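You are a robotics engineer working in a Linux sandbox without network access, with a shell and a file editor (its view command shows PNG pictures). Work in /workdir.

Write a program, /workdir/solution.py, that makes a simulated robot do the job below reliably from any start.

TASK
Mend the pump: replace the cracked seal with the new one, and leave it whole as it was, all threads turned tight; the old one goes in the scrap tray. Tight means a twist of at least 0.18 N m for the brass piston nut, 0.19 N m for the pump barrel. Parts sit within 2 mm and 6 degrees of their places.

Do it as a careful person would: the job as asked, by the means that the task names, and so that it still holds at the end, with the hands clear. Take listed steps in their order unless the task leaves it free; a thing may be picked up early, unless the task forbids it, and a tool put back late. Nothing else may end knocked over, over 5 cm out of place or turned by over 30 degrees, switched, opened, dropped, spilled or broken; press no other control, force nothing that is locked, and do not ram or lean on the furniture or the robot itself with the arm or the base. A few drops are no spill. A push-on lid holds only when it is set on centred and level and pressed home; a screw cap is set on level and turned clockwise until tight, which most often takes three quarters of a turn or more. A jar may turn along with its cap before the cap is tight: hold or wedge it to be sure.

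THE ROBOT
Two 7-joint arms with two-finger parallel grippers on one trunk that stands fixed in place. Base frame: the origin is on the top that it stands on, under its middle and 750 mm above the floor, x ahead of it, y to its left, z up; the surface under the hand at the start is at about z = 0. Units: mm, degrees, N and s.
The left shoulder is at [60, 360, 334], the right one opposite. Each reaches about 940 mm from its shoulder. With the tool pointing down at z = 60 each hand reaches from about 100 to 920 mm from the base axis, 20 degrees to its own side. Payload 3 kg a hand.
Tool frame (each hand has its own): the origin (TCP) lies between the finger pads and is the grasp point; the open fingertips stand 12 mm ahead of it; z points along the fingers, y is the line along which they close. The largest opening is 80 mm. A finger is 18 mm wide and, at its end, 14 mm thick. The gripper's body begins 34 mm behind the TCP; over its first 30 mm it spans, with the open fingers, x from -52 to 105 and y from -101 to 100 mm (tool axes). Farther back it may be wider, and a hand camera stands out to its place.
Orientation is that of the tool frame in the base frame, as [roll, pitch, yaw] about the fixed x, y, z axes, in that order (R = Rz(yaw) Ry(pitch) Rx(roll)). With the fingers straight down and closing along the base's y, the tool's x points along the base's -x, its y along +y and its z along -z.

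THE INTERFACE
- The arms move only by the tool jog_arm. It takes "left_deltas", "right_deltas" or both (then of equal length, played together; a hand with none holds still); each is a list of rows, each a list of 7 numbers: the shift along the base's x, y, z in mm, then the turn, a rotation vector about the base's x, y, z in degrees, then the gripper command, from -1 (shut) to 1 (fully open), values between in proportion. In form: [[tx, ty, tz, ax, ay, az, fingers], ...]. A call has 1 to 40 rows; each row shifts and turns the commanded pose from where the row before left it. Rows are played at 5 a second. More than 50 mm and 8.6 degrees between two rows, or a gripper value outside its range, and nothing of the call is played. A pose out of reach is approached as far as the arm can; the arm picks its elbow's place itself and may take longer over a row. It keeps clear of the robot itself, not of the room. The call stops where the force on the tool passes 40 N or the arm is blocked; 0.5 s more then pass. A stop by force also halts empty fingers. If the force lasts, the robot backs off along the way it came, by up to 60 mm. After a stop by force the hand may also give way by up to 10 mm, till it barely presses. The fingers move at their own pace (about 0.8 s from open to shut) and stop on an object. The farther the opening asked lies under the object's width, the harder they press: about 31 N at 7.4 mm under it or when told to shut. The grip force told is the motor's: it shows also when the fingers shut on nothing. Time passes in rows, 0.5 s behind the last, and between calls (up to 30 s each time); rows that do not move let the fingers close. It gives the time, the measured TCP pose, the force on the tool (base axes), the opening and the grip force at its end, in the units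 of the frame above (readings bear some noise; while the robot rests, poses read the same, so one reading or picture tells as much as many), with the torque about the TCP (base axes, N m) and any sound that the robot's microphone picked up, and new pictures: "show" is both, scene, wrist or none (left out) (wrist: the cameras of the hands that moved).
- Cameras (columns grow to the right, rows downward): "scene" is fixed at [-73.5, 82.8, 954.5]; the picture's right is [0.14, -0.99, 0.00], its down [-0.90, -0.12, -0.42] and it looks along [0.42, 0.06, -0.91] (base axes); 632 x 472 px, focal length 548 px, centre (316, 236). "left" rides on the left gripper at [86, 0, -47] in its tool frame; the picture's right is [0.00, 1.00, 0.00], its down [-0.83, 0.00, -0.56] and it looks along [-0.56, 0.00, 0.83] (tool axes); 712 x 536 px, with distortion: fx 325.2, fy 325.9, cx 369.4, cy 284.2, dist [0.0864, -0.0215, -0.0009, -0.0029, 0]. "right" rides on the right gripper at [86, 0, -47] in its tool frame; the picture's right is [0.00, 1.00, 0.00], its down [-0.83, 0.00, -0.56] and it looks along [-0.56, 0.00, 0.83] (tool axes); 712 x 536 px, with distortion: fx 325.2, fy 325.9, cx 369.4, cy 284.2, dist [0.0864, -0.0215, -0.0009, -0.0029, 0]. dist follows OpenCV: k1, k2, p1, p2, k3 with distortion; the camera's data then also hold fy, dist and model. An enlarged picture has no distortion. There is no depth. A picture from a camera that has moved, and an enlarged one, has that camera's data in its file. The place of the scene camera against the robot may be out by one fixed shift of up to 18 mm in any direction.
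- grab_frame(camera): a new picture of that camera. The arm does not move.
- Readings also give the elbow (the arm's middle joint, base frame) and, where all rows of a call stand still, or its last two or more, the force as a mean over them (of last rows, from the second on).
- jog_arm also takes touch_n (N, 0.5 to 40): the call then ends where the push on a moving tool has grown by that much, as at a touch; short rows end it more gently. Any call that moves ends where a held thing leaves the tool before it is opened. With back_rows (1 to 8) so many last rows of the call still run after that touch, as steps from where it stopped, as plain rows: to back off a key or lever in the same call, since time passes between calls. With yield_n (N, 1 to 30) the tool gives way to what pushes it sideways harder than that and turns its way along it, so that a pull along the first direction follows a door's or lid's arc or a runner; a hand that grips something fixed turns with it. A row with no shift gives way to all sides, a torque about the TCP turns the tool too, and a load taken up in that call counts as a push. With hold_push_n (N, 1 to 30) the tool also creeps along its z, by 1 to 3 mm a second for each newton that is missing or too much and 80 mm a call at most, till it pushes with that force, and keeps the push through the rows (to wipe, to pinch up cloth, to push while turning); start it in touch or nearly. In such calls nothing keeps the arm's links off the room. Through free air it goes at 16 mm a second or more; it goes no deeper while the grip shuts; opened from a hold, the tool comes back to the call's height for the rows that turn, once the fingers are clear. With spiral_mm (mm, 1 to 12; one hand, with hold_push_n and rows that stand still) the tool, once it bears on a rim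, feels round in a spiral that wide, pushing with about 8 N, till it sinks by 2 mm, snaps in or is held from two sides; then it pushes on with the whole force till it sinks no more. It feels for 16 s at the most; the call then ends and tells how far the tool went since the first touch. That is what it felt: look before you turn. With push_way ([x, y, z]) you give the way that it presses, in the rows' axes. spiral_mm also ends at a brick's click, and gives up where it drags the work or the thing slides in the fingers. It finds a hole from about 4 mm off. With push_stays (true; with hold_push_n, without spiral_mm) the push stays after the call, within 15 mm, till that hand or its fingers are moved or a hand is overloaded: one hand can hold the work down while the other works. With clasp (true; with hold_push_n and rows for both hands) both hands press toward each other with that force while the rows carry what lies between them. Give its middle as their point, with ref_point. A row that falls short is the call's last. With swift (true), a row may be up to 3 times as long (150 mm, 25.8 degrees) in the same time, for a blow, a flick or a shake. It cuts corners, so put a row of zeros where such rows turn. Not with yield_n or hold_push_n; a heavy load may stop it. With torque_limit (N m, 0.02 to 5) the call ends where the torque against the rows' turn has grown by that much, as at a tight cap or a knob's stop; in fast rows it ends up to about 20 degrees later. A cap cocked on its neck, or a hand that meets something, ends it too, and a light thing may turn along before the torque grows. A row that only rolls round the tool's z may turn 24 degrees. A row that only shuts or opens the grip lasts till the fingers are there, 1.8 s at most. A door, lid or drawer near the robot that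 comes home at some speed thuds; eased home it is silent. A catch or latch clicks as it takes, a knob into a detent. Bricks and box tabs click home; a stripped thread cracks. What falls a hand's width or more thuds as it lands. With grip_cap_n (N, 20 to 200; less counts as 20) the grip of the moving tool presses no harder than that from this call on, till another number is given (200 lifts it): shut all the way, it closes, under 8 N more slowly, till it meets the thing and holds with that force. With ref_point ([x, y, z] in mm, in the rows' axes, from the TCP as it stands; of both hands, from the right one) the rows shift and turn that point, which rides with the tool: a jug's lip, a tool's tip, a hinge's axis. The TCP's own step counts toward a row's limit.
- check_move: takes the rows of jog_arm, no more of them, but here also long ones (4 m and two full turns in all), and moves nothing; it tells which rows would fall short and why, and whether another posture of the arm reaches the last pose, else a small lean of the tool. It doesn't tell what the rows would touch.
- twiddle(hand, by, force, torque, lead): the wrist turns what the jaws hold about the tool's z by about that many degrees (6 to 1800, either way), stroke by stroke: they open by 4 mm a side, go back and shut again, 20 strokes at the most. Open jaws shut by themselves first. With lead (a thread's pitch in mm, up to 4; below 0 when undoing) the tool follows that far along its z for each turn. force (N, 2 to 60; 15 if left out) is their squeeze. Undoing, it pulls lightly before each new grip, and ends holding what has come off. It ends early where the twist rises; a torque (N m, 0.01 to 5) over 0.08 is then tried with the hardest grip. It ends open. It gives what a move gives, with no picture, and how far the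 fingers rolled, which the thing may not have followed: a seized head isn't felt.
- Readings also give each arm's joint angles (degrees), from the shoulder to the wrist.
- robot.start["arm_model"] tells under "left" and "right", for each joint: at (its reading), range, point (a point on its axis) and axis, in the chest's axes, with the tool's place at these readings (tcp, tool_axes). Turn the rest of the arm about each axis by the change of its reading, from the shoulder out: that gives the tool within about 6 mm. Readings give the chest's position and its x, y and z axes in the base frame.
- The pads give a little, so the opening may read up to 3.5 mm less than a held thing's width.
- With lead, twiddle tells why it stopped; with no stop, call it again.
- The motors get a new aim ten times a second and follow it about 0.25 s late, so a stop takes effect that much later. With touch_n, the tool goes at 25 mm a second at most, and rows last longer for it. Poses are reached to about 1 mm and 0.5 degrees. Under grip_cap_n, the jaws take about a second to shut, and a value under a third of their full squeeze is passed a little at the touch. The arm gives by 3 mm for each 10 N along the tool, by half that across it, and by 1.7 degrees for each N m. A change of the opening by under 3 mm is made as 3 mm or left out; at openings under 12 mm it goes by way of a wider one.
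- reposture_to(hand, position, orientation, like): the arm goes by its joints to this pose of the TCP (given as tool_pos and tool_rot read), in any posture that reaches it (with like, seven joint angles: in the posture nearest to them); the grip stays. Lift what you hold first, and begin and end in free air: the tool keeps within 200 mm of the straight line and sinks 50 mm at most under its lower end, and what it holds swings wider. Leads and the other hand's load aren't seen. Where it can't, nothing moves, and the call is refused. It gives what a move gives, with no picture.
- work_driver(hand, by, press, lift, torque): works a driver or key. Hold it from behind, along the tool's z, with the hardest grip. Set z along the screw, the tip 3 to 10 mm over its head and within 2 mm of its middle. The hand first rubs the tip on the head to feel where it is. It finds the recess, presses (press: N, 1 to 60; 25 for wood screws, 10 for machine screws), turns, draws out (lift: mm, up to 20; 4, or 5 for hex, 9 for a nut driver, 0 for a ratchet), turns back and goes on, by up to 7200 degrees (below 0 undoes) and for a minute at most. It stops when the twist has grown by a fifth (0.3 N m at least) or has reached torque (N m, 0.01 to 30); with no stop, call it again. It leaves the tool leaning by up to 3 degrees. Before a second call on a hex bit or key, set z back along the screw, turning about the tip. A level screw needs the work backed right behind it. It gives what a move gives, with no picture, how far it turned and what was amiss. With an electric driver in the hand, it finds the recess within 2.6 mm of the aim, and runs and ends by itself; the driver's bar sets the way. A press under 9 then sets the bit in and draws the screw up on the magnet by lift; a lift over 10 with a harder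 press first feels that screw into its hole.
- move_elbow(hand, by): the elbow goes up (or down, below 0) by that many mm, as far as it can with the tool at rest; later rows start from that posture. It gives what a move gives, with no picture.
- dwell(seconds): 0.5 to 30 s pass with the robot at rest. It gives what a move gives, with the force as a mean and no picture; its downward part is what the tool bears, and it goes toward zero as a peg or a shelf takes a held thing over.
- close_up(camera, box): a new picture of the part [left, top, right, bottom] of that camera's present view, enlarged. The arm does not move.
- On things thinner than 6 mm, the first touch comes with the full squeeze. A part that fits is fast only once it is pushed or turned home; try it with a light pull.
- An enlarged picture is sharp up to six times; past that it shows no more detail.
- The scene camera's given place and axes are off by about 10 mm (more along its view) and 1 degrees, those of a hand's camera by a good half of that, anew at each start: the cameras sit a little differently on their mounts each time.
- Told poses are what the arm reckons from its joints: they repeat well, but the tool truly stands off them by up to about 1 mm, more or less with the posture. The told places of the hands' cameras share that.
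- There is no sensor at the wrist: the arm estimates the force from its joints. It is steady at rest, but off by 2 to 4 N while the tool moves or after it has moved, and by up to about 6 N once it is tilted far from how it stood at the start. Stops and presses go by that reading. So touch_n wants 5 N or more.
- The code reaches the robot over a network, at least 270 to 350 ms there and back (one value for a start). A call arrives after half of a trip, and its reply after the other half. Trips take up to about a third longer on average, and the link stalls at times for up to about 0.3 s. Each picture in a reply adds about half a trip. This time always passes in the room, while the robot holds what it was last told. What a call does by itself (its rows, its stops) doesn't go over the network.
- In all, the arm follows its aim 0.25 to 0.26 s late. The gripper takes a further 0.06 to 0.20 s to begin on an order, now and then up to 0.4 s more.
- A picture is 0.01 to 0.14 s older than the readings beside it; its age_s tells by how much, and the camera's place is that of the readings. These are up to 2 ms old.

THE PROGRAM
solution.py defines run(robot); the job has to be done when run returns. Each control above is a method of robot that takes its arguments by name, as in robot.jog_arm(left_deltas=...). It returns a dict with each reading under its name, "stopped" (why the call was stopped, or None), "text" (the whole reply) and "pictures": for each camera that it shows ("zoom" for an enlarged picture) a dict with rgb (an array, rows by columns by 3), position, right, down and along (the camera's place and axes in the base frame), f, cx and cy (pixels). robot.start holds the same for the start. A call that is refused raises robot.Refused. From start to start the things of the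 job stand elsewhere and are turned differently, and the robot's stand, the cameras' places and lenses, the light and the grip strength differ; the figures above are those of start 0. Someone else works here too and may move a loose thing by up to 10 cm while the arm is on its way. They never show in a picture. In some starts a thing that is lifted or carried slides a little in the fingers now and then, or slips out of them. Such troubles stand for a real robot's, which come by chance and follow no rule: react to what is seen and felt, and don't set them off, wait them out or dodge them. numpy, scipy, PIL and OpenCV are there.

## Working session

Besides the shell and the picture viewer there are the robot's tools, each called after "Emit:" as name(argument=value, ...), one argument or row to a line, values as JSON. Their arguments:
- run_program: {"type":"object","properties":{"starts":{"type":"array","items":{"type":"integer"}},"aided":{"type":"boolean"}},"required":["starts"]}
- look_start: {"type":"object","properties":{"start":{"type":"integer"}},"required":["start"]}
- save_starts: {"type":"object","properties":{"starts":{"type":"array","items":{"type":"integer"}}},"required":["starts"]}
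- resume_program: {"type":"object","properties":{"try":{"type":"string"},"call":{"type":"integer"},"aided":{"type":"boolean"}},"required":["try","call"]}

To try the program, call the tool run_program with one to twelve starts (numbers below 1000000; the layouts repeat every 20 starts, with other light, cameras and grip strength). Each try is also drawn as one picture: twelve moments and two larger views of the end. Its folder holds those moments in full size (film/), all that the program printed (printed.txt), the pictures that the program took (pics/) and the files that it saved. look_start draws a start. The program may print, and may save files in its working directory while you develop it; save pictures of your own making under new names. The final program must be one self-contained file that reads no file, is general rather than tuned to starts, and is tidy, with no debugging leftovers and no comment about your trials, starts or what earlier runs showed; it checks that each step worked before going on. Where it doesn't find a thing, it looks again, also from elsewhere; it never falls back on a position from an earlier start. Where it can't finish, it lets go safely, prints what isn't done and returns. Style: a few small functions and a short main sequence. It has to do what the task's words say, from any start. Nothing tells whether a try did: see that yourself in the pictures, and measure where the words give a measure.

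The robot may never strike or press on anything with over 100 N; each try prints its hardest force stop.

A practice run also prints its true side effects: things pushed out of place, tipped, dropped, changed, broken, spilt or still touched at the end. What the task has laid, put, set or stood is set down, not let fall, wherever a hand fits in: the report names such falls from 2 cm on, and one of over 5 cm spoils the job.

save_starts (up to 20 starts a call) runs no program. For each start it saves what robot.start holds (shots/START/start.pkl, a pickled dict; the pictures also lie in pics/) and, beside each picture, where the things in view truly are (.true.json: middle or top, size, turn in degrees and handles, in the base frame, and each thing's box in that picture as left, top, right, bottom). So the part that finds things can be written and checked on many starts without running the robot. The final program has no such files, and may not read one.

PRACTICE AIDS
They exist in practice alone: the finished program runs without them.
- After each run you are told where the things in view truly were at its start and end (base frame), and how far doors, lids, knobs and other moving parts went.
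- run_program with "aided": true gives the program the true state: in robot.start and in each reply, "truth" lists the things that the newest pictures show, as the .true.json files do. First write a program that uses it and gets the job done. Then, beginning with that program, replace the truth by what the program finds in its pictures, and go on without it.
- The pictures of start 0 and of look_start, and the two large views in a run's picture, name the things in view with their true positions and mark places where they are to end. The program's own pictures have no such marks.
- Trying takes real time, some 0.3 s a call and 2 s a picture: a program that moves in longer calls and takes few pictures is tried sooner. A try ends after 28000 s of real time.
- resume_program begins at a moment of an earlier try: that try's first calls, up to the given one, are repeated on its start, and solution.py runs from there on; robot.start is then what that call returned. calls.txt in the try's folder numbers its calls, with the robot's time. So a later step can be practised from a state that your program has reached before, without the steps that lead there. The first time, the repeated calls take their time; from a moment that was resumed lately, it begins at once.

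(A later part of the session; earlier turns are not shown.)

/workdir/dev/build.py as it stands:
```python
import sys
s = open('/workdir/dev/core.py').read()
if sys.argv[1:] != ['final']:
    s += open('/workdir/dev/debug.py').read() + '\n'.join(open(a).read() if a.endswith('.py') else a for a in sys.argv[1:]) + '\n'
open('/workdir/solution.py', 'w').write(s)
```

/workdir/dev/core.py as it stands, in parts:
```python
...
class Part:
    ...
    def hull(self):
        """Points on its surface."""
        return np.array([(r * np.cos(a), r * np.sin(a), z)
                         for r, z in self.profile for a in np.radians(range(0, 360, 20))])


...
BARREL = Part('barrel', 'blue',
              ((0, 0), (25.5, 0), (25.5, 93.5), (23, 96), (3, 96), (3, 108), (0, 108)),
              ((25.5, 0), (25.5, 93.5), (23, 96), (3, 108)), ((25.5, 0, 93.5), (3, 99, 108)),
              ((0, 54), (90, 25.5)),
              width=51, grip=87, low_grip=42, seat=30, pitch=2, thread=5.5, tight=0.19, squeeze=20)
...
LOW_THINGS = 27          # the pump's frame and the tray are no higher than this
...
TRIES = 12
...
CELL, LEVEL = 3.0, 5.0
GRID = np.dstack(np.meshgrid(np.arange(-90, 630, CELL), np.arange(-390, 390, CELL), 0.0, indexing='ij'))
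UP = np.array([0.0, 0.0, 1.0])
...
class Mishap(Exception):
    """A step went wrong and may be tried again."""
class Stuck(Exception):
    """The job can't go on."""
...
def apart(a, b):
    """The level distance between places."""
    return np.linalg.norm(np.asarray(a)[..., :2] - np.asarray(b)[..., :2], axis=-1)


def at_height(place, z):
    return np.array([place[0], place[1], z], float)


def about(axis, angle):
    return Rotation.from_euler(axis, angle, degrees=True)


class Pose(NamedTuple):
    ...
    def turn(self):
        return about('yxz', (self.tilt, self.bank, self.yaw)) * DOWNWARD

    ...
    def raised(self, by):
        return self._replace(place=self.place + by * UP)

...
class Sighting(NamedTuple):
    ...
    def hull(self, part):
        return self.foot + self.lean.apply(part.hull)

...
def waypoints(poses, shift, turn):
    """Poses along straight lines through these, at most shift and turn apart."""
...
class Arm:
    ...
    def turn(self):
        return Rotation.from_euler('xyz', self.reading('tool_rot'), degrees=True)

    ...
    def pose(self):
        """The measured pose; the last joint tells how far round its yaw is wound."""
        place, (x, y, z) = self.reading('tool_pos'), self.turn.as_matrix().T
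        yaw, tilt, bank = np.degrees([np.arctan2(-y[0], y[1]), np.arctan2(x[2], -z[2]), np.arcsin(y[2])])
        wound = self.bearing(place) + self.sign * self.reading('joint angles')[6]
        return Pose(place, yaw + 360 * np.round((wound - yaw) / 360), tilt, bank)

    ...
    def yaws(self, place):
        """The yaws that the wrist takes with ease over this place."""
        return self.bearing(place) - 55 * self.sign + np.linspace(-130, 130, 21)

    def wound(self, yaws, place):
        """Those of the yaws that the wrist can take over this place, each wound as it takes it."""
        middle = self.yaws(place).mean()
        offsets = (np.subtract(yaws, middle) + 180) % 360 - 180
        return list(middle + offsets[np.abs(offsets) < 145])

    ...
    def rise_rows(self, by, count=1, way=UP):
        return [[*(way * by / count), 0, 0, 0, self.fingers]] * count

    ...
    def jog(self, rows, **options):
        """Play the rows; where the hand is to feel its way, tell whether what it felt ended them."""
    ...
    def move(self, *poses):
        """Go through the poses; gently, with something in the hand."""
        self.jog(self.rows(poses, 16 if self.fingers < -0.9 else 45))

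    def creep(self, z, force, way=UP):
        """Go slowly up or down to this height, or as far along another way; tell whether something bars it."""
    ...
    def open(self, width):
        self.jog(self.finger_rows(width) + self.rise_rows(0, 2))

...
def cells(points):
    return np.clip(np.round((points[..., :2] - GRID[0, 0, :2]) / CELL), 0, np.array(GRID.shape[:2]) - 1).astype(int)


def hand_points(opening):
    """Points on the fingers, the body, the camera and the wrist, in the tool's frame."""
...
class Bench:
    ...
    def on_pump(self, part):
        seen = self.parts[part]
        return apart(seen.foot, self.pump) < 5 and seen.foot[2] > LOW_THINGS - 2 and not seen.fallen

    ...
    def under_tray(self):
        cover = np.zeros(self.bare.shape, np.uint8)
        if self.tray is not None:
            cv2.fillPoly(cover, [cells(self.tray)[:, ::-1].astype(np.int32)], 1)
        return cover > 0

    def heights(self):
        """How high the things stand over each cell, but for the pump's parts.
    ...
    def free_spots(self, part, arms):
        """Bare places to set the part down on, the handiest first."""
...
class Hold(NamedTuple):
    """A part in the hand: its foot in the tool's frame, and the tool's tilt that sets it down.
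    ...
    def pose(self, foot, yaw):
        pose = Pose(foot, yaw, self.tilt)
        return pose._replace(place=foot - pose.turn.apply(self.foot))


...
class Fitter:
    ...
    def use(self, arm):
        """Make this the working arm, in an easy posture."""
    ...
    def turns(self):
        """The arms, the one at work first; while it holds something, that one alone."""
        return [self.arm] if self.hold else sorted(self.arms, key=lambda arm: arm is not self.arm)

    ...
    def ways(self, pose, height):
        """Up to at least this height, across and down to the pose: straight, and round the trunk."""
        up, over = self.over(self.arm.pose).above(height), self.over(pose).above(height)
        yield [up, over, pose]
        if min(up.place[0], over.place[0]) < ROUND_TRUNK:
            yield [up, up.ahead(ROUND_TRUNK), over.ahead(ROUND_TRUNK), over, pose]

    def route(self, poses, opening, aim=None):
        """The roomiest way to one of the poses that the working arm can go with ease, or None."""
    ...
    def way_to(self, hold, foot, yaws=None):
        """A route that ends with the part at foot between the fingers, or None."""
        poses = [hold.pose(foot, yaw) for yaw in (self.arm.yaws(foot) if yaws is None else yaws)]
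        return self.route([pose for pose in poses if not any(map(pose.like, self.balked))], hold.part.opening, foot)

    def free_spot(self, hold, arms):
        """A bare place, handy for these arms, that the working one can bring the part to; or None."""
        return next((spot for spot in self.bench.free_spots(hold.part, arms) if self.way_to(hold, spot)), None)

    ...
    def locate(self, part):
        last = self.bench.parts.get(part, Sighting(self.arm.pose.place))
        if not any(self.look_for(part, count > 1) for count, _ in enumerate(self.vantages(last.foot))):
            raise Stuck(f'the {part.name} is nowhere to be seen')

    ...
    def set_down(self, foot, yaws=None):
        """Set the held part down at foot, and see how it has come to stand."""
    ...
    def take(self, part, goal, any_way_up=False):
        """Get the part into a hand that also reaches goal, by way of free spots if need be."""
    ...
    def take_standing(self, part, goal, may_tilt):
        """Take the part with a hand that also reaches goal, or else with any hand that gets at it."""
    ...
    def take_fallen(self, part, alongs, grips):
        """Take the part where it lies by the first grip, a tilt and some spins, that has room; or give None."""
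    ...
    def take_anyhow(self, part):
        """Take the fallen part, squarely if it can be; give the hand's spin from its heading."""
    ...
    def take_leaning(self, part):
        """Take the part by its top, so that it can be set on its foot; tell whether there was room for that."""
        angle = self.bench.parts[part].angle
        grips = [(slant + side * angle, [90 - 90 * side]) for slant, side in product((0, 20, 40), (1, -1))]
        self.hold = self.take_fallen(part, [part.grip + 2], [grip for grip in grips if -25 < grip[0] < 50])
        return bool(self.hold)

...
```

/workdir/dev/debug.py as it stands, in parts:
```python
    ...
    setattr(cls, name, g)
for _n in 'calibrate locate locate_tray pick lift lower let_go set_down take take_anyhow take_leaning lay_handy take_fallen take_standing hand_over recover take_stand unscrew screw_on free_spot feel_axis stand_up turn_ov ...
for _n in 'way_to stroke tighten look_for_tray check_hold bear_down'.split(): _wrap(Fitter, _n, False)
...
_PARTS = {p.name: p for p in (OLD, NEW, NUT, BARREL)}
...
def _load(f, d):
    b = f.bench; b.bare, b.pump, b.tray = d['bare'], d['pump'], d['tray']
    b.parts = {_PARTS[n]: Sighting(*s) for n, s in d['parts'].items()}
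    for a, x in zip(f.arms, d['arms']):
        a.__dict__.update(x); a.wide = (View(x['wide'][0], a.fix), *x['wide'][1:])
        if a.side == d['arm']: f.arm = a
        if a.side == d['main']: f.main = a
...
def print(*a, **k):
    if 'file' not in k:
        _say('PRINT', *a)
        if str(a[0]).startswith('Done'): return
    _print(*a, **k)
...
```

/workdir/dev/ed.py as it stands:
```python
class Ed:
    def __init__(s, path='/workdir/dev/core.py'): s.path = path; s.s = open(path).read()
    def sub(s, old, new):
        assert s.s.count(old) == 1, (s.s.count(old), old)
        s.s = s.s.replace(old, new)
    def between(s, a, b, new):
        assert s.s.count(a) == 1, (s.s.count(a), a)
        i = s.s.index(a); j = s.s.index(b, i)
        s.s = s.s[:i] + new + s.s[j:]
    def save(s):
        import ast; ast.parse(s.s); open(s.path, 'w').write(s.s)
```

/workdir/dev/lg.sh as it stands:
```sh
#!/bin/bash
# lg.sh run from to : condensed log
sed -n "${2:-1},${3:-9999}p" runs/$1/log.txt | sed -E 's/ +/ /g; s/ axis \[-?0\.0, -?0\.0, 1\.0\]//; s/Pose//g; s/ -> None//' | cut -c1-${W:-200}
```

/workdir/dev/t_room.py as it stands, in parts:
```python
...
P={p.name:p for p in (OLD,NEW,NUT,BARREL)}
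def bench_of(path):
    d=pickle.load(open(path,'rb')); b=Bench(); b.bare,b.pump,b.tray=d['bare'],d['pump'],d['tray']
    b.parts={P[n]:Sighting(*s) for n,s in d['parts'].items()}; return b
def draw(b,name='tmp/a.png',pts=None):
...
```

Emit:
run_program(
  starts=[143,145,150,153],
  aided=true,
)

```text
start 143: the program ran to its end; ended at 746 s after 368 calls; force stops 0; side effects: none; picture: runs/037_start143/film.png
truly, at the start (base frame, mm): new seal middle [374.0, -23.0, 7.0], turned -109.0 degrees; pump barrel middle [355.0, 110.0, 84.0], turned -90.0 degrees; scrap tray top [246.0, -42.0, 4.0], turned -109.0 degrees; pump leaflet middle [571.0, 182.0, 133.0], turned -88.0 degrees; scrap tray middle [246.0, -42.0, 13.0], turned -109.0 degrees
truly, at the end (base frame, mm): new seal middle [374.0, -23.0, 7.0], turned -109.0 degrees; brass piston nut middle [355.0, 110.0, 103.0], turned -90.0 degrees; pump barrel middle [248.0, 97.0, 26.0], turned -68.0 degrees; cracked seal middle [355.0, 110.0, 94.0], turned -90.0 degrees; scrap tray top [246.0, -42.0, 4.0], turned -109.0 degrees; red thumb lever middle [340.0, -422.0, 8.0], turned -76.0 degrees; cream gear wheel middle [425.0, -485.0, 5.0], turned -90.0 degrees; bell leaflet middle [639.0, -620.0, 133.0], turned -90.0 degrees
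landed [224.0, 181.0, 26.0] 90 38.0
landed [322.0, 120.0, 133.0] 42 55.0
landed [327.0, 90.0, 135.0] 40 -67.0
landed [355.0, 110.0, 89.0] 0 -56.0
landed [334.0, 112.0, 120.0] 39 -57.0
landed Seen([297.7 118.   25.5] axis [-0.92, -0.39, 0.0] q0.85)
Gave up: enough. Not done: take off the nut; lay the cracked seal in the tray; put on the new seal; screw on the nut; screw on the barrel
clock 746, calls 368, checks 109, step 3

start 145: the program ran to its end; ended at 406 s after 189 calls; force stops 0; side effects: none; picture: runs/037_start145/film.png
truly, at the start (base frame, mm): new seal middle [195.0, 37.0, 7.0], turned -64.0 degrees; pump barrel middle [255.0, 110.0, 84.0], turned -90.0 degrees; scrap tray top [322.0, -37.0, 4.0], turned 168.0 degrees; pump leaflet middle [527.0, 202.0, 133.0], turned -91.0 degrees; scrap tray middle [322.0, -37.0, 13.0], turned 168.0 degrees
truly, at the end (base frame, mm): new seal middle [195.0, 37.0, 7.0], turned -64.0 degrees; brass piston nut middle [255.0, 110.0, 103.0], turned -90.0 degrees; pump barrel middle [469.0, -50.0, 26.0], turned -109.0 degrees; cracked seal middle [255.0, 110.0, 94.0], turned -90.0 degrees; scrap tray top [322.0, -37.0, 4.0], turned 168.0 degrees; bell leaflet middle [539.0, -620.0, 133.0], turned -90.0 degrees; cream gear wheel middle [325.0, -485.0, 5.0], turned -90.0 degrees; red thumb lever middle [240.0, -422.0, 8.0], turned -76.0 degrees
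landed [469.0, -50.0, 26.0] 90 -109.0
Once more: neither arm gets at the barrel
Once more: neither arm gets at the barrel
Once more: neither arm gets at the barrel
Once more: neither arm gets at the barrel
Gave up: it failed time and again. Not done: take off the nut; lay the cracked seal in the tray; put on the new seal; screw on the nut; screw on the barrel
clock 406, calls 189, checks 38, step 3

start 150: the program ran to its end; ended at 737 s after 475 calls; force stops 0; side effects: none; picture: runs/037_start150/film.png
truly, at the start (base frame, mm): new seal middle [308.0, -23.0, 7.0], turned -107.0 degrees; pump barrel middle [305.0, 60.0, 84.0], turned -90.0 degrees; scrap tray top [326.0, -157.0, 4.0], turned -58.0 degrees; pump leaflet middle [591.0, 161.0, 133.0], turned -88.0 degrees; scrap tray middle [326.0, -157.0, 13.0], turned -58.0 degrees
truly, at the end (base frame, mm): new seal middle [308.0, -23.0, 7.0], turned -107.0 degrees; pump barrel middle [304.0, 61.0, 99.0], turned -16.0 degrees; scrap tray top [326.0, -157.0, 4.0], turned -58.0 degrees; cream gear wheel middle [375.0, -535.0, 5.0], turned -90.0 degrees; red thumb lever middle [290.0, -472.0, 8.0], turned -76.0 degrees; bell leaflet middle [589.0, -670.0, 133.0], turned -90.0 degrees
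landed [233.0, 113.0, 54.0] 0 112.0
landed [305.0, 60.0, 89.0] 0 113.0
landed [279.0, 83.0, 134.0] 41 103.0
landed [197.0, 82.0, 26.0] 90 126.0
landed [193.0, 308.0, 25.0] 90 -54.0
landed Seen([318.7  51.6  47.8] axis [-0.26, 0.17, 0.95] q0.96)
Gave up: enough. Not done: take off the nut; lay the cracked seal in the tray; put on the new seal; screw on the nut; screw on the barrel
clock 737, calls 475, checks 210, step 3

start 153: the program ran to its end; ended at 569 s after 298 calls; force stops 0; side effects: pump barrel was dropped, not set down; picture: runs/037_start153/film.png
truly, at the start (base frame, mm): new seal middle [167.0, 55.0, 7.0], turned -108.0 degrees; pump barrel middle [255.0, 60.0, 84.0], turned -90.0 degrees; scrap tray top [364.0, -139.0, 4.0], turned -82.0 degrees; pump leaflet middle [412.0, 176.0, 133.0], turned -88.0 degrees; scrap tray middle [364.0, -139.0, 13.0], turned -82.0 degrees
truly, at the end (base frame, mm): new seal middle [167.0, 55.0, 7.0], turned -108.0 degrees; brass piston nut middle [255.0, 60.0, 103.0], turned -90.0 degrees; pump barrel middle [226.0, -104.0, 25.0], turned -16.0 degrees; cracked seal middle [255.0, 60.0, 94.0], turned -90.0 degrees; scrap tray top [143.0, -84.0, 4.0], turned 164.0 degrees; cream gear wheel middle [325.0, -535.0, 5.0], turned -90.0 degrees; bell leaflet middle [539.0, -670.0, 133.0], turned -90.0 degrees; red thumb lever middle [240.0, -472.0, 8.0], turned -76.0 degrees
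landed [252.0, -49.0, 26.0] 90 177.0
landed [235.0, -67.0, 54.0] 0 99.0
landed [348.0, -57.0, 25.0] 90 99.0
Once more: neither arm gets at the barrel
Once more: neither arm gets at the barrel
Once more: neither arm gets at the barrel
Once more: stopped in row 2 (right hand): the arm was blocked (hand on something outside); the commanded pose is now the measured one
Gave up: it failed time and again. Not done: take off the nut; lay the cracked seal in the tray; put on the new seal; screw on the nut; screw on the barrel
clock 569, calls 298, checks 68, step 3
```

```bash
cd /workdir; ls -l --time-style=full-iso runs/037_*/{log.txt,state0.pkl} | awk '{print $7,$9}'; W=200 dev/lg.sh 037_start153 | grep -v "fit.* q0.[0-5]\|way_to.*) | at\|reposture\|parked" | tac | sed '/DROP/q' | tac | cut -c1-190 | head -70
```

```text
15:03:07.077036527 runs/037_start143/log.txt
14:33:13.258486162 runs/037_start143/state0.pkl
14:46:44.536548549 runs/037_start145/log.txt
14:33:13.434495321 runs/037_start145/state0.pkl
15:04:20.944501107 runs/037_start150/log.txt
14:33:13.118777423 runs/037_start150/state0.pkl
14:55:34.428859290 runs/037_start153/log.txt
14:33:13.389277702 runs/037_start153/state0.pkl
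 350.0 #199 DROP barrel at [235.6 -54.6 215.8]
 350.0 #199 recover ()
 355.1 #202 locate (barrel)
 357.1 #207 fit barrel guess [290.9 -57.6 25.5] Seen([293.6 -66.3 25.5] axis [0.99, 0.15, 0.0] q0.96) err [-1. -1.4 0.5] tilt 90 yaw 99.0
 357.1 #207 fit barrel guess [400.4 -50.5 25.5] Seen([386.7 -52.3 25.5] axis [-0.99, -0.15, -0.0] q0.68) err [-14.7 -3.4 0.5] tilt 90 yaw 99.0
 357.1 #207 take (barrel [255.4 59.8 30. ])
 357.1 #207 stand_up (barrel)
 357.1 #207 take_fallen (barrel (42) ((0 (0)) (-20 (0))))
 371.4 #211 stand_up -> False | at ([289.5 199.9 399.3] -90 0) w 64.8 0.0 q [ 35 -52 0 152 0 80 -55] F [-0.2 -0.8 0.7]
 371.4 #211 take_anyhow (barrel)
 371.4 #211 take_fallen (barrel [54. 32.4 75.6] ((0 ..) (25 ..) (45 ..) (-20 ..)))
 382.5 #215 take_fallen (barrel [54. 32.4 75.6] ((0 range(0, 360, 15)) (25 range(0, 360, 15)) (45 range(0, 360, 15)) (-20 range(0, 360, 15))))
 394.7 #219 PRINT Once more: neither arm gets at the barrel
 394.7 #219 recover ()
 400.2 #222 locate (barrel)
 403.5 #225 fit barrel guess [293.6 -66.3 25.5] Seen([293.1 -64.8 25.5] axis [0.99, 0.16, 0.0] q0.62) err [-1.5 0.6 0.5] tilt 90 yaw 99.0
 403.5 #225 take (barrel [255.4 59.8 30. ])
 403.5 #225 stand_up (barrel)
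 403.5 #225 take_fallen (barrel (42) ((0 (0)) (-20 (0))))
 415.9 #229 stand_up -> False | at ([ 289.9 -200. 400.3] 90 0) w 80.0 0.0 q [ 35 -52 0 152 0 80 -55] F [ 1.6 0.6 -0.3]
 415.9 #229 take_anyhow (barrel)
 415.9 #229 take_fallen (barrel [54. 32.4 75.6] ((0 ..) (25 ..) (45 ..) (-20 ..)))
 426.7 #233 take_fallen (barrel [54. 32.4 75.6] ((0 range(0, 360, 15)) (25 range(0, 360, 15)) (45 range(0, 360, 15)) (-20 range(0, 360, 15))))
 439.1 #237 PRINT Once more: neither arm gets at the barrel
 439.1 #237 recover ()
 444.1 #240 locate (barrel)
 447.0 #243 fit barrel guess [293.1 -64.8 25.5] Seen([294.1 -66.2 25.5] axis [0.99, 0.15, 0.0] q0.85) err [-0.5 -1.3 0.5] tilt 90 yaw 99.0
 447.0 #243 take (barrel [255.4 59.8 30. ])
 447.0 #243 stand_up (barrel)
 447.0 #243 take_fallen (barrel (42) ((0 (0)) (-20 (0))))
 458.5 #247 stand_up -> False | at ([290.3 200. 399.9] -90 -0) w 78.8 0.0 q [ 35 -52 0 152 0 80 -55] F [ 0.7 -1. 0.5]
 458.5 #247 take_anyhow (barrel)
 458.5 #247 take_fallen (barrel [54. 32.4 75.6] ((0 ..) (25 ..) (45 ..) (-20 ..)))
 469.6 #251 take_fallen (barrel [54. 32.4 75.6] ((0 range(0, 360, 15)) (25 range(0, 360, 15)) (45 range(0, 360, 15)) (-20 range(0, 360, 15))))
 482.2 #255 PRINT Once more: neither arm gets at the barrel
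 482.2 #255 recover ()
 487.3 #258 locate (barrel)
 490.6 #261 fit barrel guess [294.1 -66.2 25.5] Seen([293.2 -64.8 25.5] axis [0.99, 0.16, 0.0] q0.62) err [-1.5 0.6 0.5] tilt 90 yaw 99.0
 490.6 #261 take (barrel [255.4 59.8 30. ])
 490.6 #261 stand_up (barrel)
 490.6 #261 take_fallen (barrel (42) ((0 (0)) (-20 (0))))
 502.9 #265 stand_up -> False | at ([ 289.7 -199.9 400. ] 90 0) w 80.0 0.0 q [ 35 -52 0 152 0 80 -55] F [0.7 1. 1.1]
 502.9 #265 take_anyhow (barrel)
 502.9 #265 take_fallen (barrel [54. 32.4 75.6] ((0 ..) (25 ..) (45 ..) (-20 ..)))
 502.9 #266 pick (Hold(barrel [-10.8 0. 23.1] 25.0 F) (189.00))
 511.3 #270 fit barrel guess [293.2 -64.8 25.5] Seen([294.3 -65.3 25.5] axis [0.99, 0.14, 0.0] q0.75) err [-0.3 -0.5 0.5] tilt 90 yaw 99.0
 516.0 #272 lift (Hold(barrel [-10. 0. 24.2] 25.0 F))
 523.6 #274 pick -> Hold(barrel [-28.6 0. -12.5] 114.9) | at ([326. -60.5 35.6] 189 25) w 53.2 34.1 q [ 32 19 12 147 -114 18 -35] F [ 1.1 0. -3.8]
 523.6 #274 take_fallen -> Hold(barrel [-28.6 0. -12.5] 114.9) | at ([326. -60.5 35.6] 189 25) w 53.2 34.1 q [ 32 19 12 147 -114 18 -35] F [ 1.1 0. -3.8]
 523.6 #274 take_anyhow -> 180.05 | at ([326. -60.5 35.6] 189 25) w 53.2 34.1 q [ 32 19 12 147 -114 18 -35] F [ 1.1 0. -3.8]
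 523.6 #274 lay_handy (180.05)
 523.6 #277 set_down ([ 510. -156. 0.] (3.46))
 536.0 #280 >> the right wrist leant on something, up to 31 N | stopped in row 2 (right hand): the arm was blocked (hand on something outside); the commanded pose is now the measured one
 536.0 #280 :: stopped in row 2 (right hand): the arm was blocked (hand on [ 505.3 -153.4 299.3] [ 0.2 0.4 -4.6] [-0.18, -0.1, 0.01] [ 20 7 2 112 5 85 13]
 536.0 #280 PRINT Once more: stopped in row 2 (right hand): the arm was blocked (hand on something outside); the commanded pose is now the measured one
 536.0 #280 PRINT Gave up: it failed time and again. Not done: take off the nut; lay the cracked seal in the tray; put on the new seal; screw on the nut; screw on the barrel
 536.0 #280 ==== STEP 3 stand_back ()
 536.0 #280 free_spot (Hold(barrel [-10. 0. 24.2] 25.0 F) (right))
 536.0 #281 free_spot -> [231. -84. 0.] | at ([ 505.3 -153.4 299.3] 8 25) w 52.8 33.9 q [ 20 7 2 112 5 85 13] F [ 0.2 0.4 -4.6]
 536.0 #281 set_down ([231. -84. 0.])
 542.2 #283 lower ([231. -84. 0.] 27)
 548.8 #286 bear_down ([231. -84. 0.]) -> 0.11 | at ([230.8 -82.3 26.3] 74 25) w 52.8 34.1 q [ 40 19 18 150 -20 38 2] F [-1. 0.7 4.3]
 548.8 #286 lower -> 0.11 | at ([230.8 -82.3 26.3] 74 25) w 52.8 34.1 q [ 40 19 18 150 -20 38 2] F [-1. 0.7 4.3]
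 548.8 #286 let_go ([231. -84. 0.])
 552.9 #288 locate (barrel)
 556.2 #293 fit barrel guess [174.6 -94.8 25.5] Seen([ 215. -142.9 25.5] axis [0.27, 0.96, 0.0] q0.75) err [ 3.8 13. 0.5] tilt 90 yaw -16.0
 556.2 #293 fit barrel guess [244.5 -39. 25.5] Seen([240.6 -52.6 25.5] axis [-0.27, -0.96, -0.0] q0.84) err [-0.1 -0.6 0.5] tilt 90 yaw -16.0
 556.2 #293 recover ()
```

```bash
cd /workdir && python3 - <<'EOF'
import cv2, glob, numpy as np, sys
sys.path.insert(0,'dev')
from t_room import *
ims=[]
for r in ('037_start145','037_start153'):
    b=bench_of(f'runs/{r}/state3.pkl'); s=b.parts.get(BARREL); print(r,s and (s.foot,s.heading), b.tray.mean(0))
    H=b.heights(); img=cv2.applyColorMap(np.uint8(np.clip(H,0,255)**0.5*16),cv2.COLORMAP_TURBO)
    if s:
        rr,cc=cells(s.hull(BARREL)).T; img[rr,cc]=255
    ims.append(cv2.resize(img[::-1,::-1],None,fx=2.5,fy=2.5,interpolation=0))
cv2.imwrite('tmp/two.png',np.hstack(ims))
EOF
```

```text
037_start145 (array([418., -32.,  25.]), np.float64(-18.459130992600326)) [323. -32.   4.]
037_start153 None [ 366. -138.    4.]
```

View /workdir/tmp/two.png

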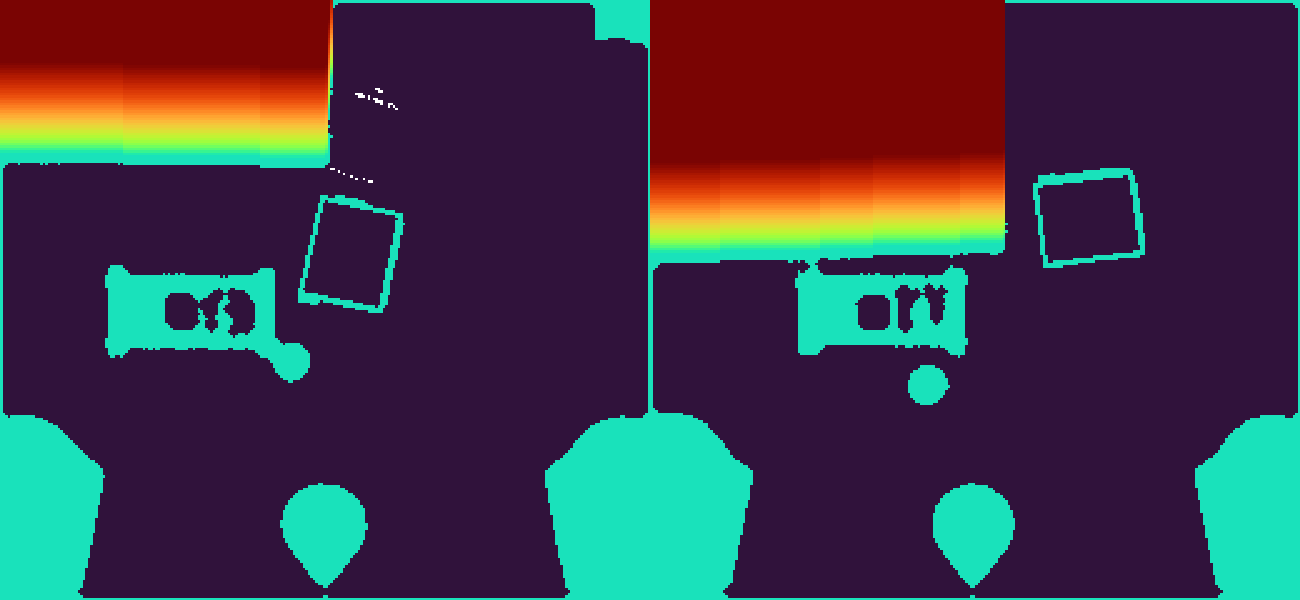

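```bash
cd /workdir && cat > tmp/e6.py <<'EOF'
import sys; sys.path.insert(0,'dev')
from ed import Ed
e=Ed()
e.sub("np.arange(-90, 630, CELL), np.arange(-390, 390, CELL)","np.arange(-90, 780, CELL), np.arange(-450, 450, CELL)")
e.sub('''    """Points on the fingers, the body, the camera and the wrist, in the tool's frame."""
''','''    """Points on the fingers and their way inward, the body, the camera and the wrist, in the tool's frame."""
''')
e.sub("for y, z in ((0, 12), (14, 12), (20, -10), (26, -30))]","for y, z in ((-6, 12), (0, 12), (7, 12), (14, 12), (20, -10), (26, -30))]")
e.sub('''    def heights(self):
''','''    def under_rim(self):
        return self.under_tray() & ~ndimage.binary_erosion(self.under_tray(), iterations=2)

    def heights(self):
''')
e.sub('''        low = (frame | tray) & ~ndimage.binary_erosion(tray, iterations=2)
''','''        low = frame & ~tray | self.under_rim()
''')
e.sub('''            heights[apart(GRID[:, :, None], spine).min(-1) < radius + 6 * aimed] = 0 if aimed else top
''','''            heights[apart(GRID[:, :, None], spine).min(-1) < radius + 6 * aimed] = 0 if aimed else top
        heights = np.maximum(heights, LOW_THINGS * self.under_rim())
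''')
e.between('''def clearance(room''','''# ---------------------------------------------------------------- handling''','''def gaps(room, points):
    """How near each of the points is to anything."""
    rows, columns = cells(points).T
    return room[np.clip(points[:, 2] // LEVEL, 0, len(room) - 1).astype(int), rows, columns]


def clearance(room, points, poses):
    """How near the hand's points come to anything in these poses."""
    points = np.vstack([pose.place + pose.turn.apply(points) for pose in poses])
    return gaps(room, points).min() if points[:, 2].min() > -1 else 0.0


''')
e.sub('''                gaps = [(clearance(room, points, waypoints(way, 30, 30)), way) for way in self.ways(pose, height)]
''','''                ways = [(clearance(room, points, waypoints(way, 30, 30)), way) for way in self.ways(pose, height)]
''')
e.sub('''                         for gap, way in gaps if gap > 2]''','''                         for gap, way in ways if gap > 2]''')
e.sub('''    def raised(self, by):
        return self._replace(place=self.place + by * UP)
''','''    def raised(self, by, way=UP):
        return self._replace(place=self.place + by * way)
''')
e.between('''    def take(self, part, goal''','''    def take_standing(self''','''    def take(self, part, goal, any_way_up=False):
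        """Get the part into a hand that also reaches goal, by way of free spots if need be."""
        for _ in range(TRIES):
            if self.hold:
                straight = self.hold.upright and abs(self.hold.tilt) < 18
                if self.hold.part is part and (straight or any_way_up) and self.way_to(self.hold, goal):
                    return
                self.set_down(self.free_spot(self.hold, self.arms))
            seen = self.bench.parts[part]
            if not seen.fallen:
                moved = self.take_standing(part, goal, any_way_up)
            elif any_way_up:
                moved = self.take_anyhow(part)
            else:
                moved = (self.take_leaning if seen.leaning else self.stand_up)(part) or self.lay_handy(part)
            if not moved:
                self.make_room(part)
                raise Mishap(f'there was no room to take the {part.name}')
        raise Stuck(f"the {part.name} can't be brought to its place")

''')
e.sub('''        raise Mishap(f'neither arm reaches the {part.name}')
''','''        return None
''')
e.between('''    def take_anyhow(self''','''    def take_leaning(self''','''    def take_anyhow(self, part):
        """Take the fallen part, squarely if it can be; tell whether there was room for that."""
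        alongs = [part.grip - 5] if self.bench.parts[part].angle < 85 else part.height * np.array([0.5, 0.3, 0.7])
        return any(self.take_fallen(part, alongs, [(tilt, spins) for tilt in (0, 25, 45, -20)])
                   for spins in (np.add.outer(range(0, 360, 90), (-12, 0, 12)).ravel(), range(0, 360, 15)))

    def lay_handy(self, part):
        """Lay the fallen part where the hand can come at it from its foot; tell whether there was room to take it."""
        heading = self.bench.parts[part].heading
        if not self.take_anyhow(part):
            return False
        arm, hold, spin = self.arm, self.hold, self.arm.pose.yaw - heading
        for spot in self.bench.free_spots(part, [arm]):
            headings = [yaw for yaw in arm.yaws(spot) if arm.wound([yaw + spin], spot)]
            again = self.way_to(hold._replace(tilt=0), spot, headings)
            if again and self.way_to(hold, spot, yaws := arm.wound([again[-1].yaw + spin], spot)):
                self.set_down(spot, yaws)
                break
        return True

''')
e.sub('''    def recover(self):''','''    def make_room(self, part):
        """Move the barrel if it stands in the way of the part, or else the part itself."""
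        bench = self.bench
        if part is not BARREL and BARREL in bench.parts and not bench.on_pump(BARREL) \\
                and apart(bench.parts[BARREL].hull(BARREL), bench.parts[part].foot).min() < 70:
            self.locate(BARREL)
            self.take(BARREL, at_height(bench.pump, BARREL.seat))
            self.set_down(self.free_spot(self.hold, [self.main]))
        elif not bench.on_pump(part):
            self.coax(part)

    def coax(self, part):
        """Draw or roll the part towards more room, under the shut fingertips."""
        hull = self.bench.parts[part].hull(part)
        top = at_height(hull.mean(0), self.bench.top(part))
        room, points = self.bench.room(top), hand_points(0)
        way = max(about('z', np.c_[0:360:15]).apply((1, 0, 0)),
                  key=lambda way: sum(np.sqrt(gaps(room, hull + step * way).min()) for step in range(10, 70, 10)))
        for arm, tilt in product(self.turns(), (0, 25, -25, 45, -40)):
            poses = [Hold(part, 12 * UP, tilt).pose(top - 10 * way, yaw) for yaw in self.use(arm).yaws(top)]
            poses = [pose for pose in poses if clearance(room, points, [pose.raised(55, way)]) > 2]
            if route := self.route(poses, 0, top):
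                arm.open(0)
                arm.move(*route[:-1], route[-1].raised(25))
                if arm.creep(route[-1].place[2] - 12, 6):
                    arm.jog(arm.rise_rows(55, 22, way), hold_push_n=6, push_way=[0, 0, -1])
                arm.creep(arm.pose.place[2] + 40, 15)
                return

    def recover(self):''')
e.save()
EOF
python3 tmp/e6.py; awk 'length>120' dev/core.py; sed -i "s/take_anyhow take_leaning/take_anyhow make_room coax take_leaning/" dev/debug.py
python3 -c "
import sys; sys.path.insert(0,'dev'); from core import *
print(about('z', np.c_[0:360:90]).apply((1,0,0)))"; grep -n "STEP\|DROP" runs/036_start152/log.txt runs/036_start141/log.txt runs/037_start145/log.txt runs/037_start153/log.txt | cut -c1-120; grep -n -m2 "PRINT Once more: neither" runs/036_start141/log.txt
```

```text
[[ 1.00000000e+00  0.00000000e+00  0.00000000e+00]
 [ 2.22044605e-16  1.00000000e+00  0.00000000e+00]
 [-1.00000000e+00  1.22464680e-16  0.00000000e+00]
 [-2.22044605e-16 -1.00000000e+00  0.00000000e+00]]
runs/036_start152/log.txt:1:   0.0 #0  ==== STEP 0 survey ()
runs/036_start152/log.txt:41: 122.1 #68  ==== STEP 1 take_off (barrel)
runs/036_start152/log.txt:62: 210.0 #119   DROP barrel at [312.6 -97.8 209.7]
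runs/036_start152/log.txt:861: 709.6 #321  ==== STEP 2 stand_back ()
runs/036_start141/log.txt:1:   0.0 #0  ==== STEP 0 survey ()
runs/036_start141/log.txt:41: 121.5 #68  ==== STEP 1 take_off (barrel)
runs/036_start141/log.txt:62: 201.3 #117   DROP barrel at [249.3 210.7 209.6]
runs/036_start141/log.txt:92: 240.8 #145  ==== STEP 2 take_off (nut)
runs/036_start141/log.txt:117: 353.4 #206   DROP nut at [295.9 -28.4 149.6]
runs/036_start141/log.txt:192: 478.1 #270  ==== STEP 3 scrap (cracked seal)
runs/036_start141/log.txt:208: 500.0 #286  DROP cracked seal at [368.1  12.2 150. ]
runs/036_start141/log.txt:244: 544.9 #321  ==== STEP 4 put_on (new seal)
runs/036_start141/log.txt:264: 570.9 #340  DROP new seal at [354.7 109.8 149.9]
runs/036_start141/log.txt:292: 649.1 #378  DROP new seal at [327.2 149.3 257.4]
runs/036_start141/log.txt:661:1178.1 #604  ==== STEP 5 stand_back ()
runs/037_start145/log.txt:1:   0.0 #0  ==== STEP 0 survey ()
runs/037_start145/log.txt:33:  77.7 #36  ==== STEP 1 take_off (barrel)
runs/037_start145/log.txt:60: 175.5 #91  ==== STEP 2 take_off (nut)
runs/037_start145/log.txt:82: 206.0 #111  DROP barrel at [ 429.1 -110.1  214.6]
runs/037_start145/log.txt:374: 395.6 #184  ==== STEP 3 stand_back ()
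runs/037_start153/log.txt:1:   0.0 #0  ==== STEP 0 survey ()
runs/037_start153/log.txt:37:  76.0 #37  ==== STEP 1 take_off (barrel)
runs/037_start153/log.txt:65: 169.0 #92  ==== STEP 2 take_off (nut)
runs/037_start153/log.txt:86: 193.3 #112  DROP barrel at [243.6 -11.8 215.2]
runs/037_start153/log.txt:152: 316.5 #174  DROP barrel at [231.3 -83.1 216.4]
runs/037_start153/log.txt:177: 350.0 #199  DROP barrel at [235.6 -54.6 215.8]
runs/037_start153/log.txt:437: 536.0 #280  ==== STEP 3 stand_back ()
335: 708.5 #406  PRINT Once more: neither arm reaches the new seal
371: 761.6 #428  PRINT Once more: neither arm reaches the new seal
```

```bash
cd /workdir && python3 - <<'EOF'
s=open('/workdir/dev/debug.py').read()
s=s.replace("    b.parts = {_PARTS[n]","    if b.bare.shape[0] == 240: b.bare = np.pad(b.bare, ((0, 50), (20, 20)))\n    b.parts = {_PARTS[n]")
open('/workdir/dev/debug.py','w').write(s)
s=open('/workdir/dev/t_room.py').read()
s=s.replace("    b.parts={P[n]","    if b.bare.shape[0] == 240: b.bare = np.pad(b.bare, ((0, 50), (20, 20)))\n    b.parts={P[n]")
open('/workdir/dev/t_room.py','w').write(s)
EOF
python3 dev/build.py "RESUME={210:('036_start152',1,1),206:('037_start145',1,2),350:('037_start153',1,2),649:('036_start141',4,4)}" "STOP_AFTER=True"
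```

```text
(no output)
```

Emit:
resume_program(
  try="036_start152",
  call=119,
  aided=true,
)

```text
start 152: the program ran to its end; ended at 675 s after 211 calls; force stops 1, the hardest at 51 N; side effects: pressed on wally- with the arm or base; picture: runs/038_start152/film.png
truly, at the start (base frame, mm): pump barrel middle [155.0, 110.0, 84.0], turned -90.0 degrees; scrap tray top [199.0, -47.0, 4.0], turned -105.0 degrees; pump leaflet middle [427.0, 189.0, 133.0], turned -95.0 degrees
truly, at the end (base frame, mm): new seal middle [90.0, 42.0, 7.0], turned -62.0 degrees; brass piston nut middle [155.0, 110.0, 103.0], turned -90.0 degrees; pump barrel middle [340.0, -132.0, 54.0], turned -145.0 degrees; cracked seal middle [155.0, 110.0, 94.0], turned -90.0 degrees; scrap tray top [199.0, -47.0, 4.0], turned -105.0 degrees; bell leaflet middle [439.0, -620.0, 133.0], turned -90.0 degrees; cream gear wheel middle [225.0, -485.0, 5.0], turned -90.0 degrees
Once more: there was no room to take the barrel
Once more: stopped in row 29 (right hand): the force on the tool passed its limit at 51 N (the readings are from after the stop); the commanded pose is now the measured one
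Once more: there was no room to take the barrel
clock 674, calls 211, checks 61, step 7
```

```bash
cd /workdir; W=250 dev/lg.sh 038_start152 | grep -v "fit.* q0.[0-5]\|way_to.*) | at\|reposture\|parked\|take_fallen (\|tool changed" | cut -c1-230 | head -90
```

```text
 0.0 #0 PRINT Done: find the pump, the tray and the new seal
 0.0 #0 ==== STEP 1 take_off (barrel)
 0.0 #0 locate (barrel)
 226.7 #8 fit barrel guess [241.4 77.9 25.5] Seen([298.1 33.8 25.5] axis [-0.16, 0.99, 0.0] q0.85) err [-0.3 -0.9 -0.5] tilt 90 yaw -171.0
 226.7 #8 fit barrel guess [281.2 140.5 25.5] Seen([283.6 127.9 25.5] axis [0.15, -0.99, -0.0] q0.63) err [ 1.4 -13.5 -0.5] tilt 90 yaw -171.0
 226.7 #8 take (barrel [154.8 110.5 30. ])
 226.7 #8 stand_up (barrel)
 241.4 #11 >> the right wrist leant on something, up to 56 N | hardest press of base, trunk or arm so far: 155 N | stopped in row 5 (right hand): the arm was blocked; the commanded pose is now the measured one
 241.4 #11 :: stopped in row 5 (right hand): the arm was blocked; the comm [ 350.8 -146.9 388. ] [ 3.4 0.3 -0.4] [0.2, 0.43, -0.01] [-62 51 112 122 -17 108 -31]
 249.1 #13 >> hardest press of base, trunk or arm so far: 155 N
 253.7 #15 >> hardest press of base, trunk or arm so far: 155 N
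 255.2 #16 stand_up -> False | at ([289.9 200.2 400. ] -90 0) w 80.0 0.1 q [ 35 -52 0 152 0 80 -55] F [2. 0.8 0. ]
 255.2 #16 lay_handy (barrel)
 255.2 #16 take_anyhow (barrel)
 261.1 #17 >> hardest press of base, trunk or arm so far: 155 N
 265.7 #19 >> hardest press of base, trunk or arm so far: 155 N
 274.9 #21 >> hardest press of base, trunk or arm so far: 155 N
 279.4 #23 >> hardest press of base, trunk or arm so far: 155 N
 280.9 #24 take_anyhow -> False | at ([289.8 200.5 399.9] -90 0) w 80.0 0.1 q [ 35 -52 0 152 0 80 -55] F [1.3 0. 1. ]
 280.9 #24 lay_handy -> False | at ([289.8 200.5 399.9] -90 0) w 80.0 0.1 q [ 35 -52 0 152 0 80 -55] F [1.3 0. 1. ]
 280.9 #24 make_room (barrel)
 280.9 #24 coax (barrel)
 286.4 #26 >> hardest press of base, trunk or arm so far: 155 N
 291.6 #27 >> hardest press of base, trunk or arm so far: 155 N
 294.4 #28 >> hardest press of base, trunk or arm so far: 155 N
 295.6 #29 >> hardest press of base, trunk or arm so far: 155 N
 296.9 #30 >> hardest press of base, trunk or arm so far: 155 N
 302.1 #31 >> hardest press of base, trunk or arm so far: 155 N
 305.4 #32 >> hardest press of base, trunk or arm so far: 155 N
 305.4 #32 PRINT Once more: there was no room to take the barrel
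 305.4 #32 recover ()
 306.6 #33 >> hardest press of base, trunk or arm so far: 155 N
 308.7 #34 >> hardest press of base, trunk or arm so far: 155 N
 312.4 #35 >> hardest press of base, trunk or arm so far: 155 N
 312.4 #35 locate (barrel)
 314.8 #37 >> hardest press of base, trunk or arm so far: 155 N
 314.8 #40 fit barrel guess [377. -20.8 25.5] Seen([378.2 -6.4 25.5] axis [0.09, 1.0, -0.0] q0.66) err [117.8 -78.6 -0.5] tilt 90 yaw -171.0
 314.8 #40 take (barrel [154.8 110.5 30. ])
 314.8 #40 stand_up (barrel)
 323.4 #41 >> hardest press of base, trunk or arm so far: 155 N
 328.2 #43 >> hardest press of base, trunk or arm so far: 155 N
 329.7 #44 stand_up -> False | at ([ 289.6 -199.4 399.7] 90 0) w 64.8 0.0 q [ 35 -52 0 152 0 80 -55] F [ 0.2 -1.1 -1.2]
 329.7 #44 lay_handy (barrel)
 329.7 #44 take_anyhow (barrel)
 335.6 #45 >> hardest press of base, trunk or arm so far: 155 N
 340.3 #47 >> hardest press of base, trunk or arm so far: 155 N
 348.5 #49 >> hardest press of base, trunk or arm so far: 155 N
 353.0 #51 >> hardest press of base, trunk or arm so far: 155 N
 354.5 #52 take_anyhow -> False | at ([ 290.1 -199.4 399.7] 90 0) w 64.8 0.2 q [ 35 -52 0 152 0 80 -55] F [ 0.9 -2. 0.8]
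 354.5 #52 lay_handy -> False | at ([ 290.1 -199.4 399.7] 90 0) w 64.8 0.2 q [ 35 -52 0 152 0 80 -55] F [ 0.9 -2. 0.8]
 354.5 #52 make_room (barrel)
 354.5 #52 coax (barrel)
 360.2 #54 >> hardest press of base, trunk or arm so far: 155 N
 366.7 #55 >> hardest press of base, trunk or arm so far: 155 N | stopped in row 29 (right hand): the force on the tool passed its limit at 51 N (the readings are from after the stop); the commanded pose is now the measured one
 366.7 #55 :: stopped in row 29 (right hand): the force on the tool passed [374. 74.6 132.9] [ 0.3 -0.5 2.7] [0.06, 0.33, 0.06] [-55 -40 119 146 9 -10 52]
 366.7 #55 PRINT Once more: stopped in row 29 (right hand): the force on the tool passed its limit at 51 N (the readings are from after the stop); the commanded pose is now the measured one
 366.7 #55 recover ()
 368.0 #56 >> hardest press of base, trunk or arm so far: 155 N
 370.1 #57 >> hardest press of base, trunk or arm so far: 155 N
 372.1 #58 >> hardest press of base, trunk or arm so far: 155 N
 376.6 #59 >> hardest press of base, trunk or arm so far: 155 N
 378.9 #60 locate (barrel)
 382.6 #62 >> hardest press of base, trunk or arm so far: 155 N
 382.6 #66 fit barrel guess [213. 124.3 25.5] Seen([275.3 74.6 25.5] axis [-0.15, 0.99, 0.0] q0.98) err [ 2.5 2.1 -0.5] tilt 90 yaw -171.0
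 382.6 #66 fit barrel guess [259.6 181.5 25.5] Seen([261.5 167.7 25.5] axis [0.15, -0.99, -0.0] q0.72) err [ 4.5 -11.7 -0.5] tilt 90 yaw -171.0
 382.6 #66 take (barrel [154.8 110.5 30. ])
 382.6 #66 stand_up (barrel)
 392.9 #67 >> hardest press of base, trunk or arm so far: 155 N
 398.4 #69 >> hardest press of base, trunk or arm so far: 155 N
 399.8 #70 stand_up -> False | at ([290.1 200.1 399.7] -90 0) w 61.6 0.1 q [ 35 -52 0 152 0 80 -55] F [ 2.3 0.6 -0.8]
 399.8 #70 lay_handy (barrel)
 399.8 #70 take_anyhow (barrel)
 405.6 #71 >> hardest press of base, trunk or arm so far: 155 N
 410.3 #73 >> hardest press of base, trunk or arm so far: 155 N
 419.8 #75 >> hardest press of base, trunk or arm so far: 155 N
 424.4 #77 >> hardest press of base, trunk or arm so far: 155 N
 425.9 #78 take_anyhow -> False | at ([289.8 199.7 400.4] -90 0) w 61.6 0.1 q [ 35 -52 0 152 0 80 -55] F [ 1.8 1.3 -0.2]
 425.9 #78 lay_handy -> False | at ([289.8 199.7 400.4] -90 0) w 61.6 0.1 q [ 35 -52 0 152 0 80 -55] F [ 1.8 1.3 -0.2]
 425.9 #78 make_room (barrel)
 425.9 #78 coax (barrel)
 431.1 #80 >> hardest press of base, trunk or arm so far: 155 N
 436.4 #81 >> hardest press of base, trunk or arm so far: 155 N
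 439.1 #82 >> hardest press of base, trunk or arm so far: 155 N
 440.4 #83 >> hardest press of base, trunk or arm so far: 155 N
 441.7 #84 >> hardest press of base, trunk or arm so far: 155 N
 447.0 #85 >> hardest press of base, trunk or arm so far: 155 N
 450.3 #86 >> hardest press of base, trunk or arm so far: 155 N
 450.3 #86 PRINT Once more: there was no room to take the barrel
 450.3 #86 recover ()
 451.6 #87 >> hardest press of base, trunk or arm so far: 155 N
```

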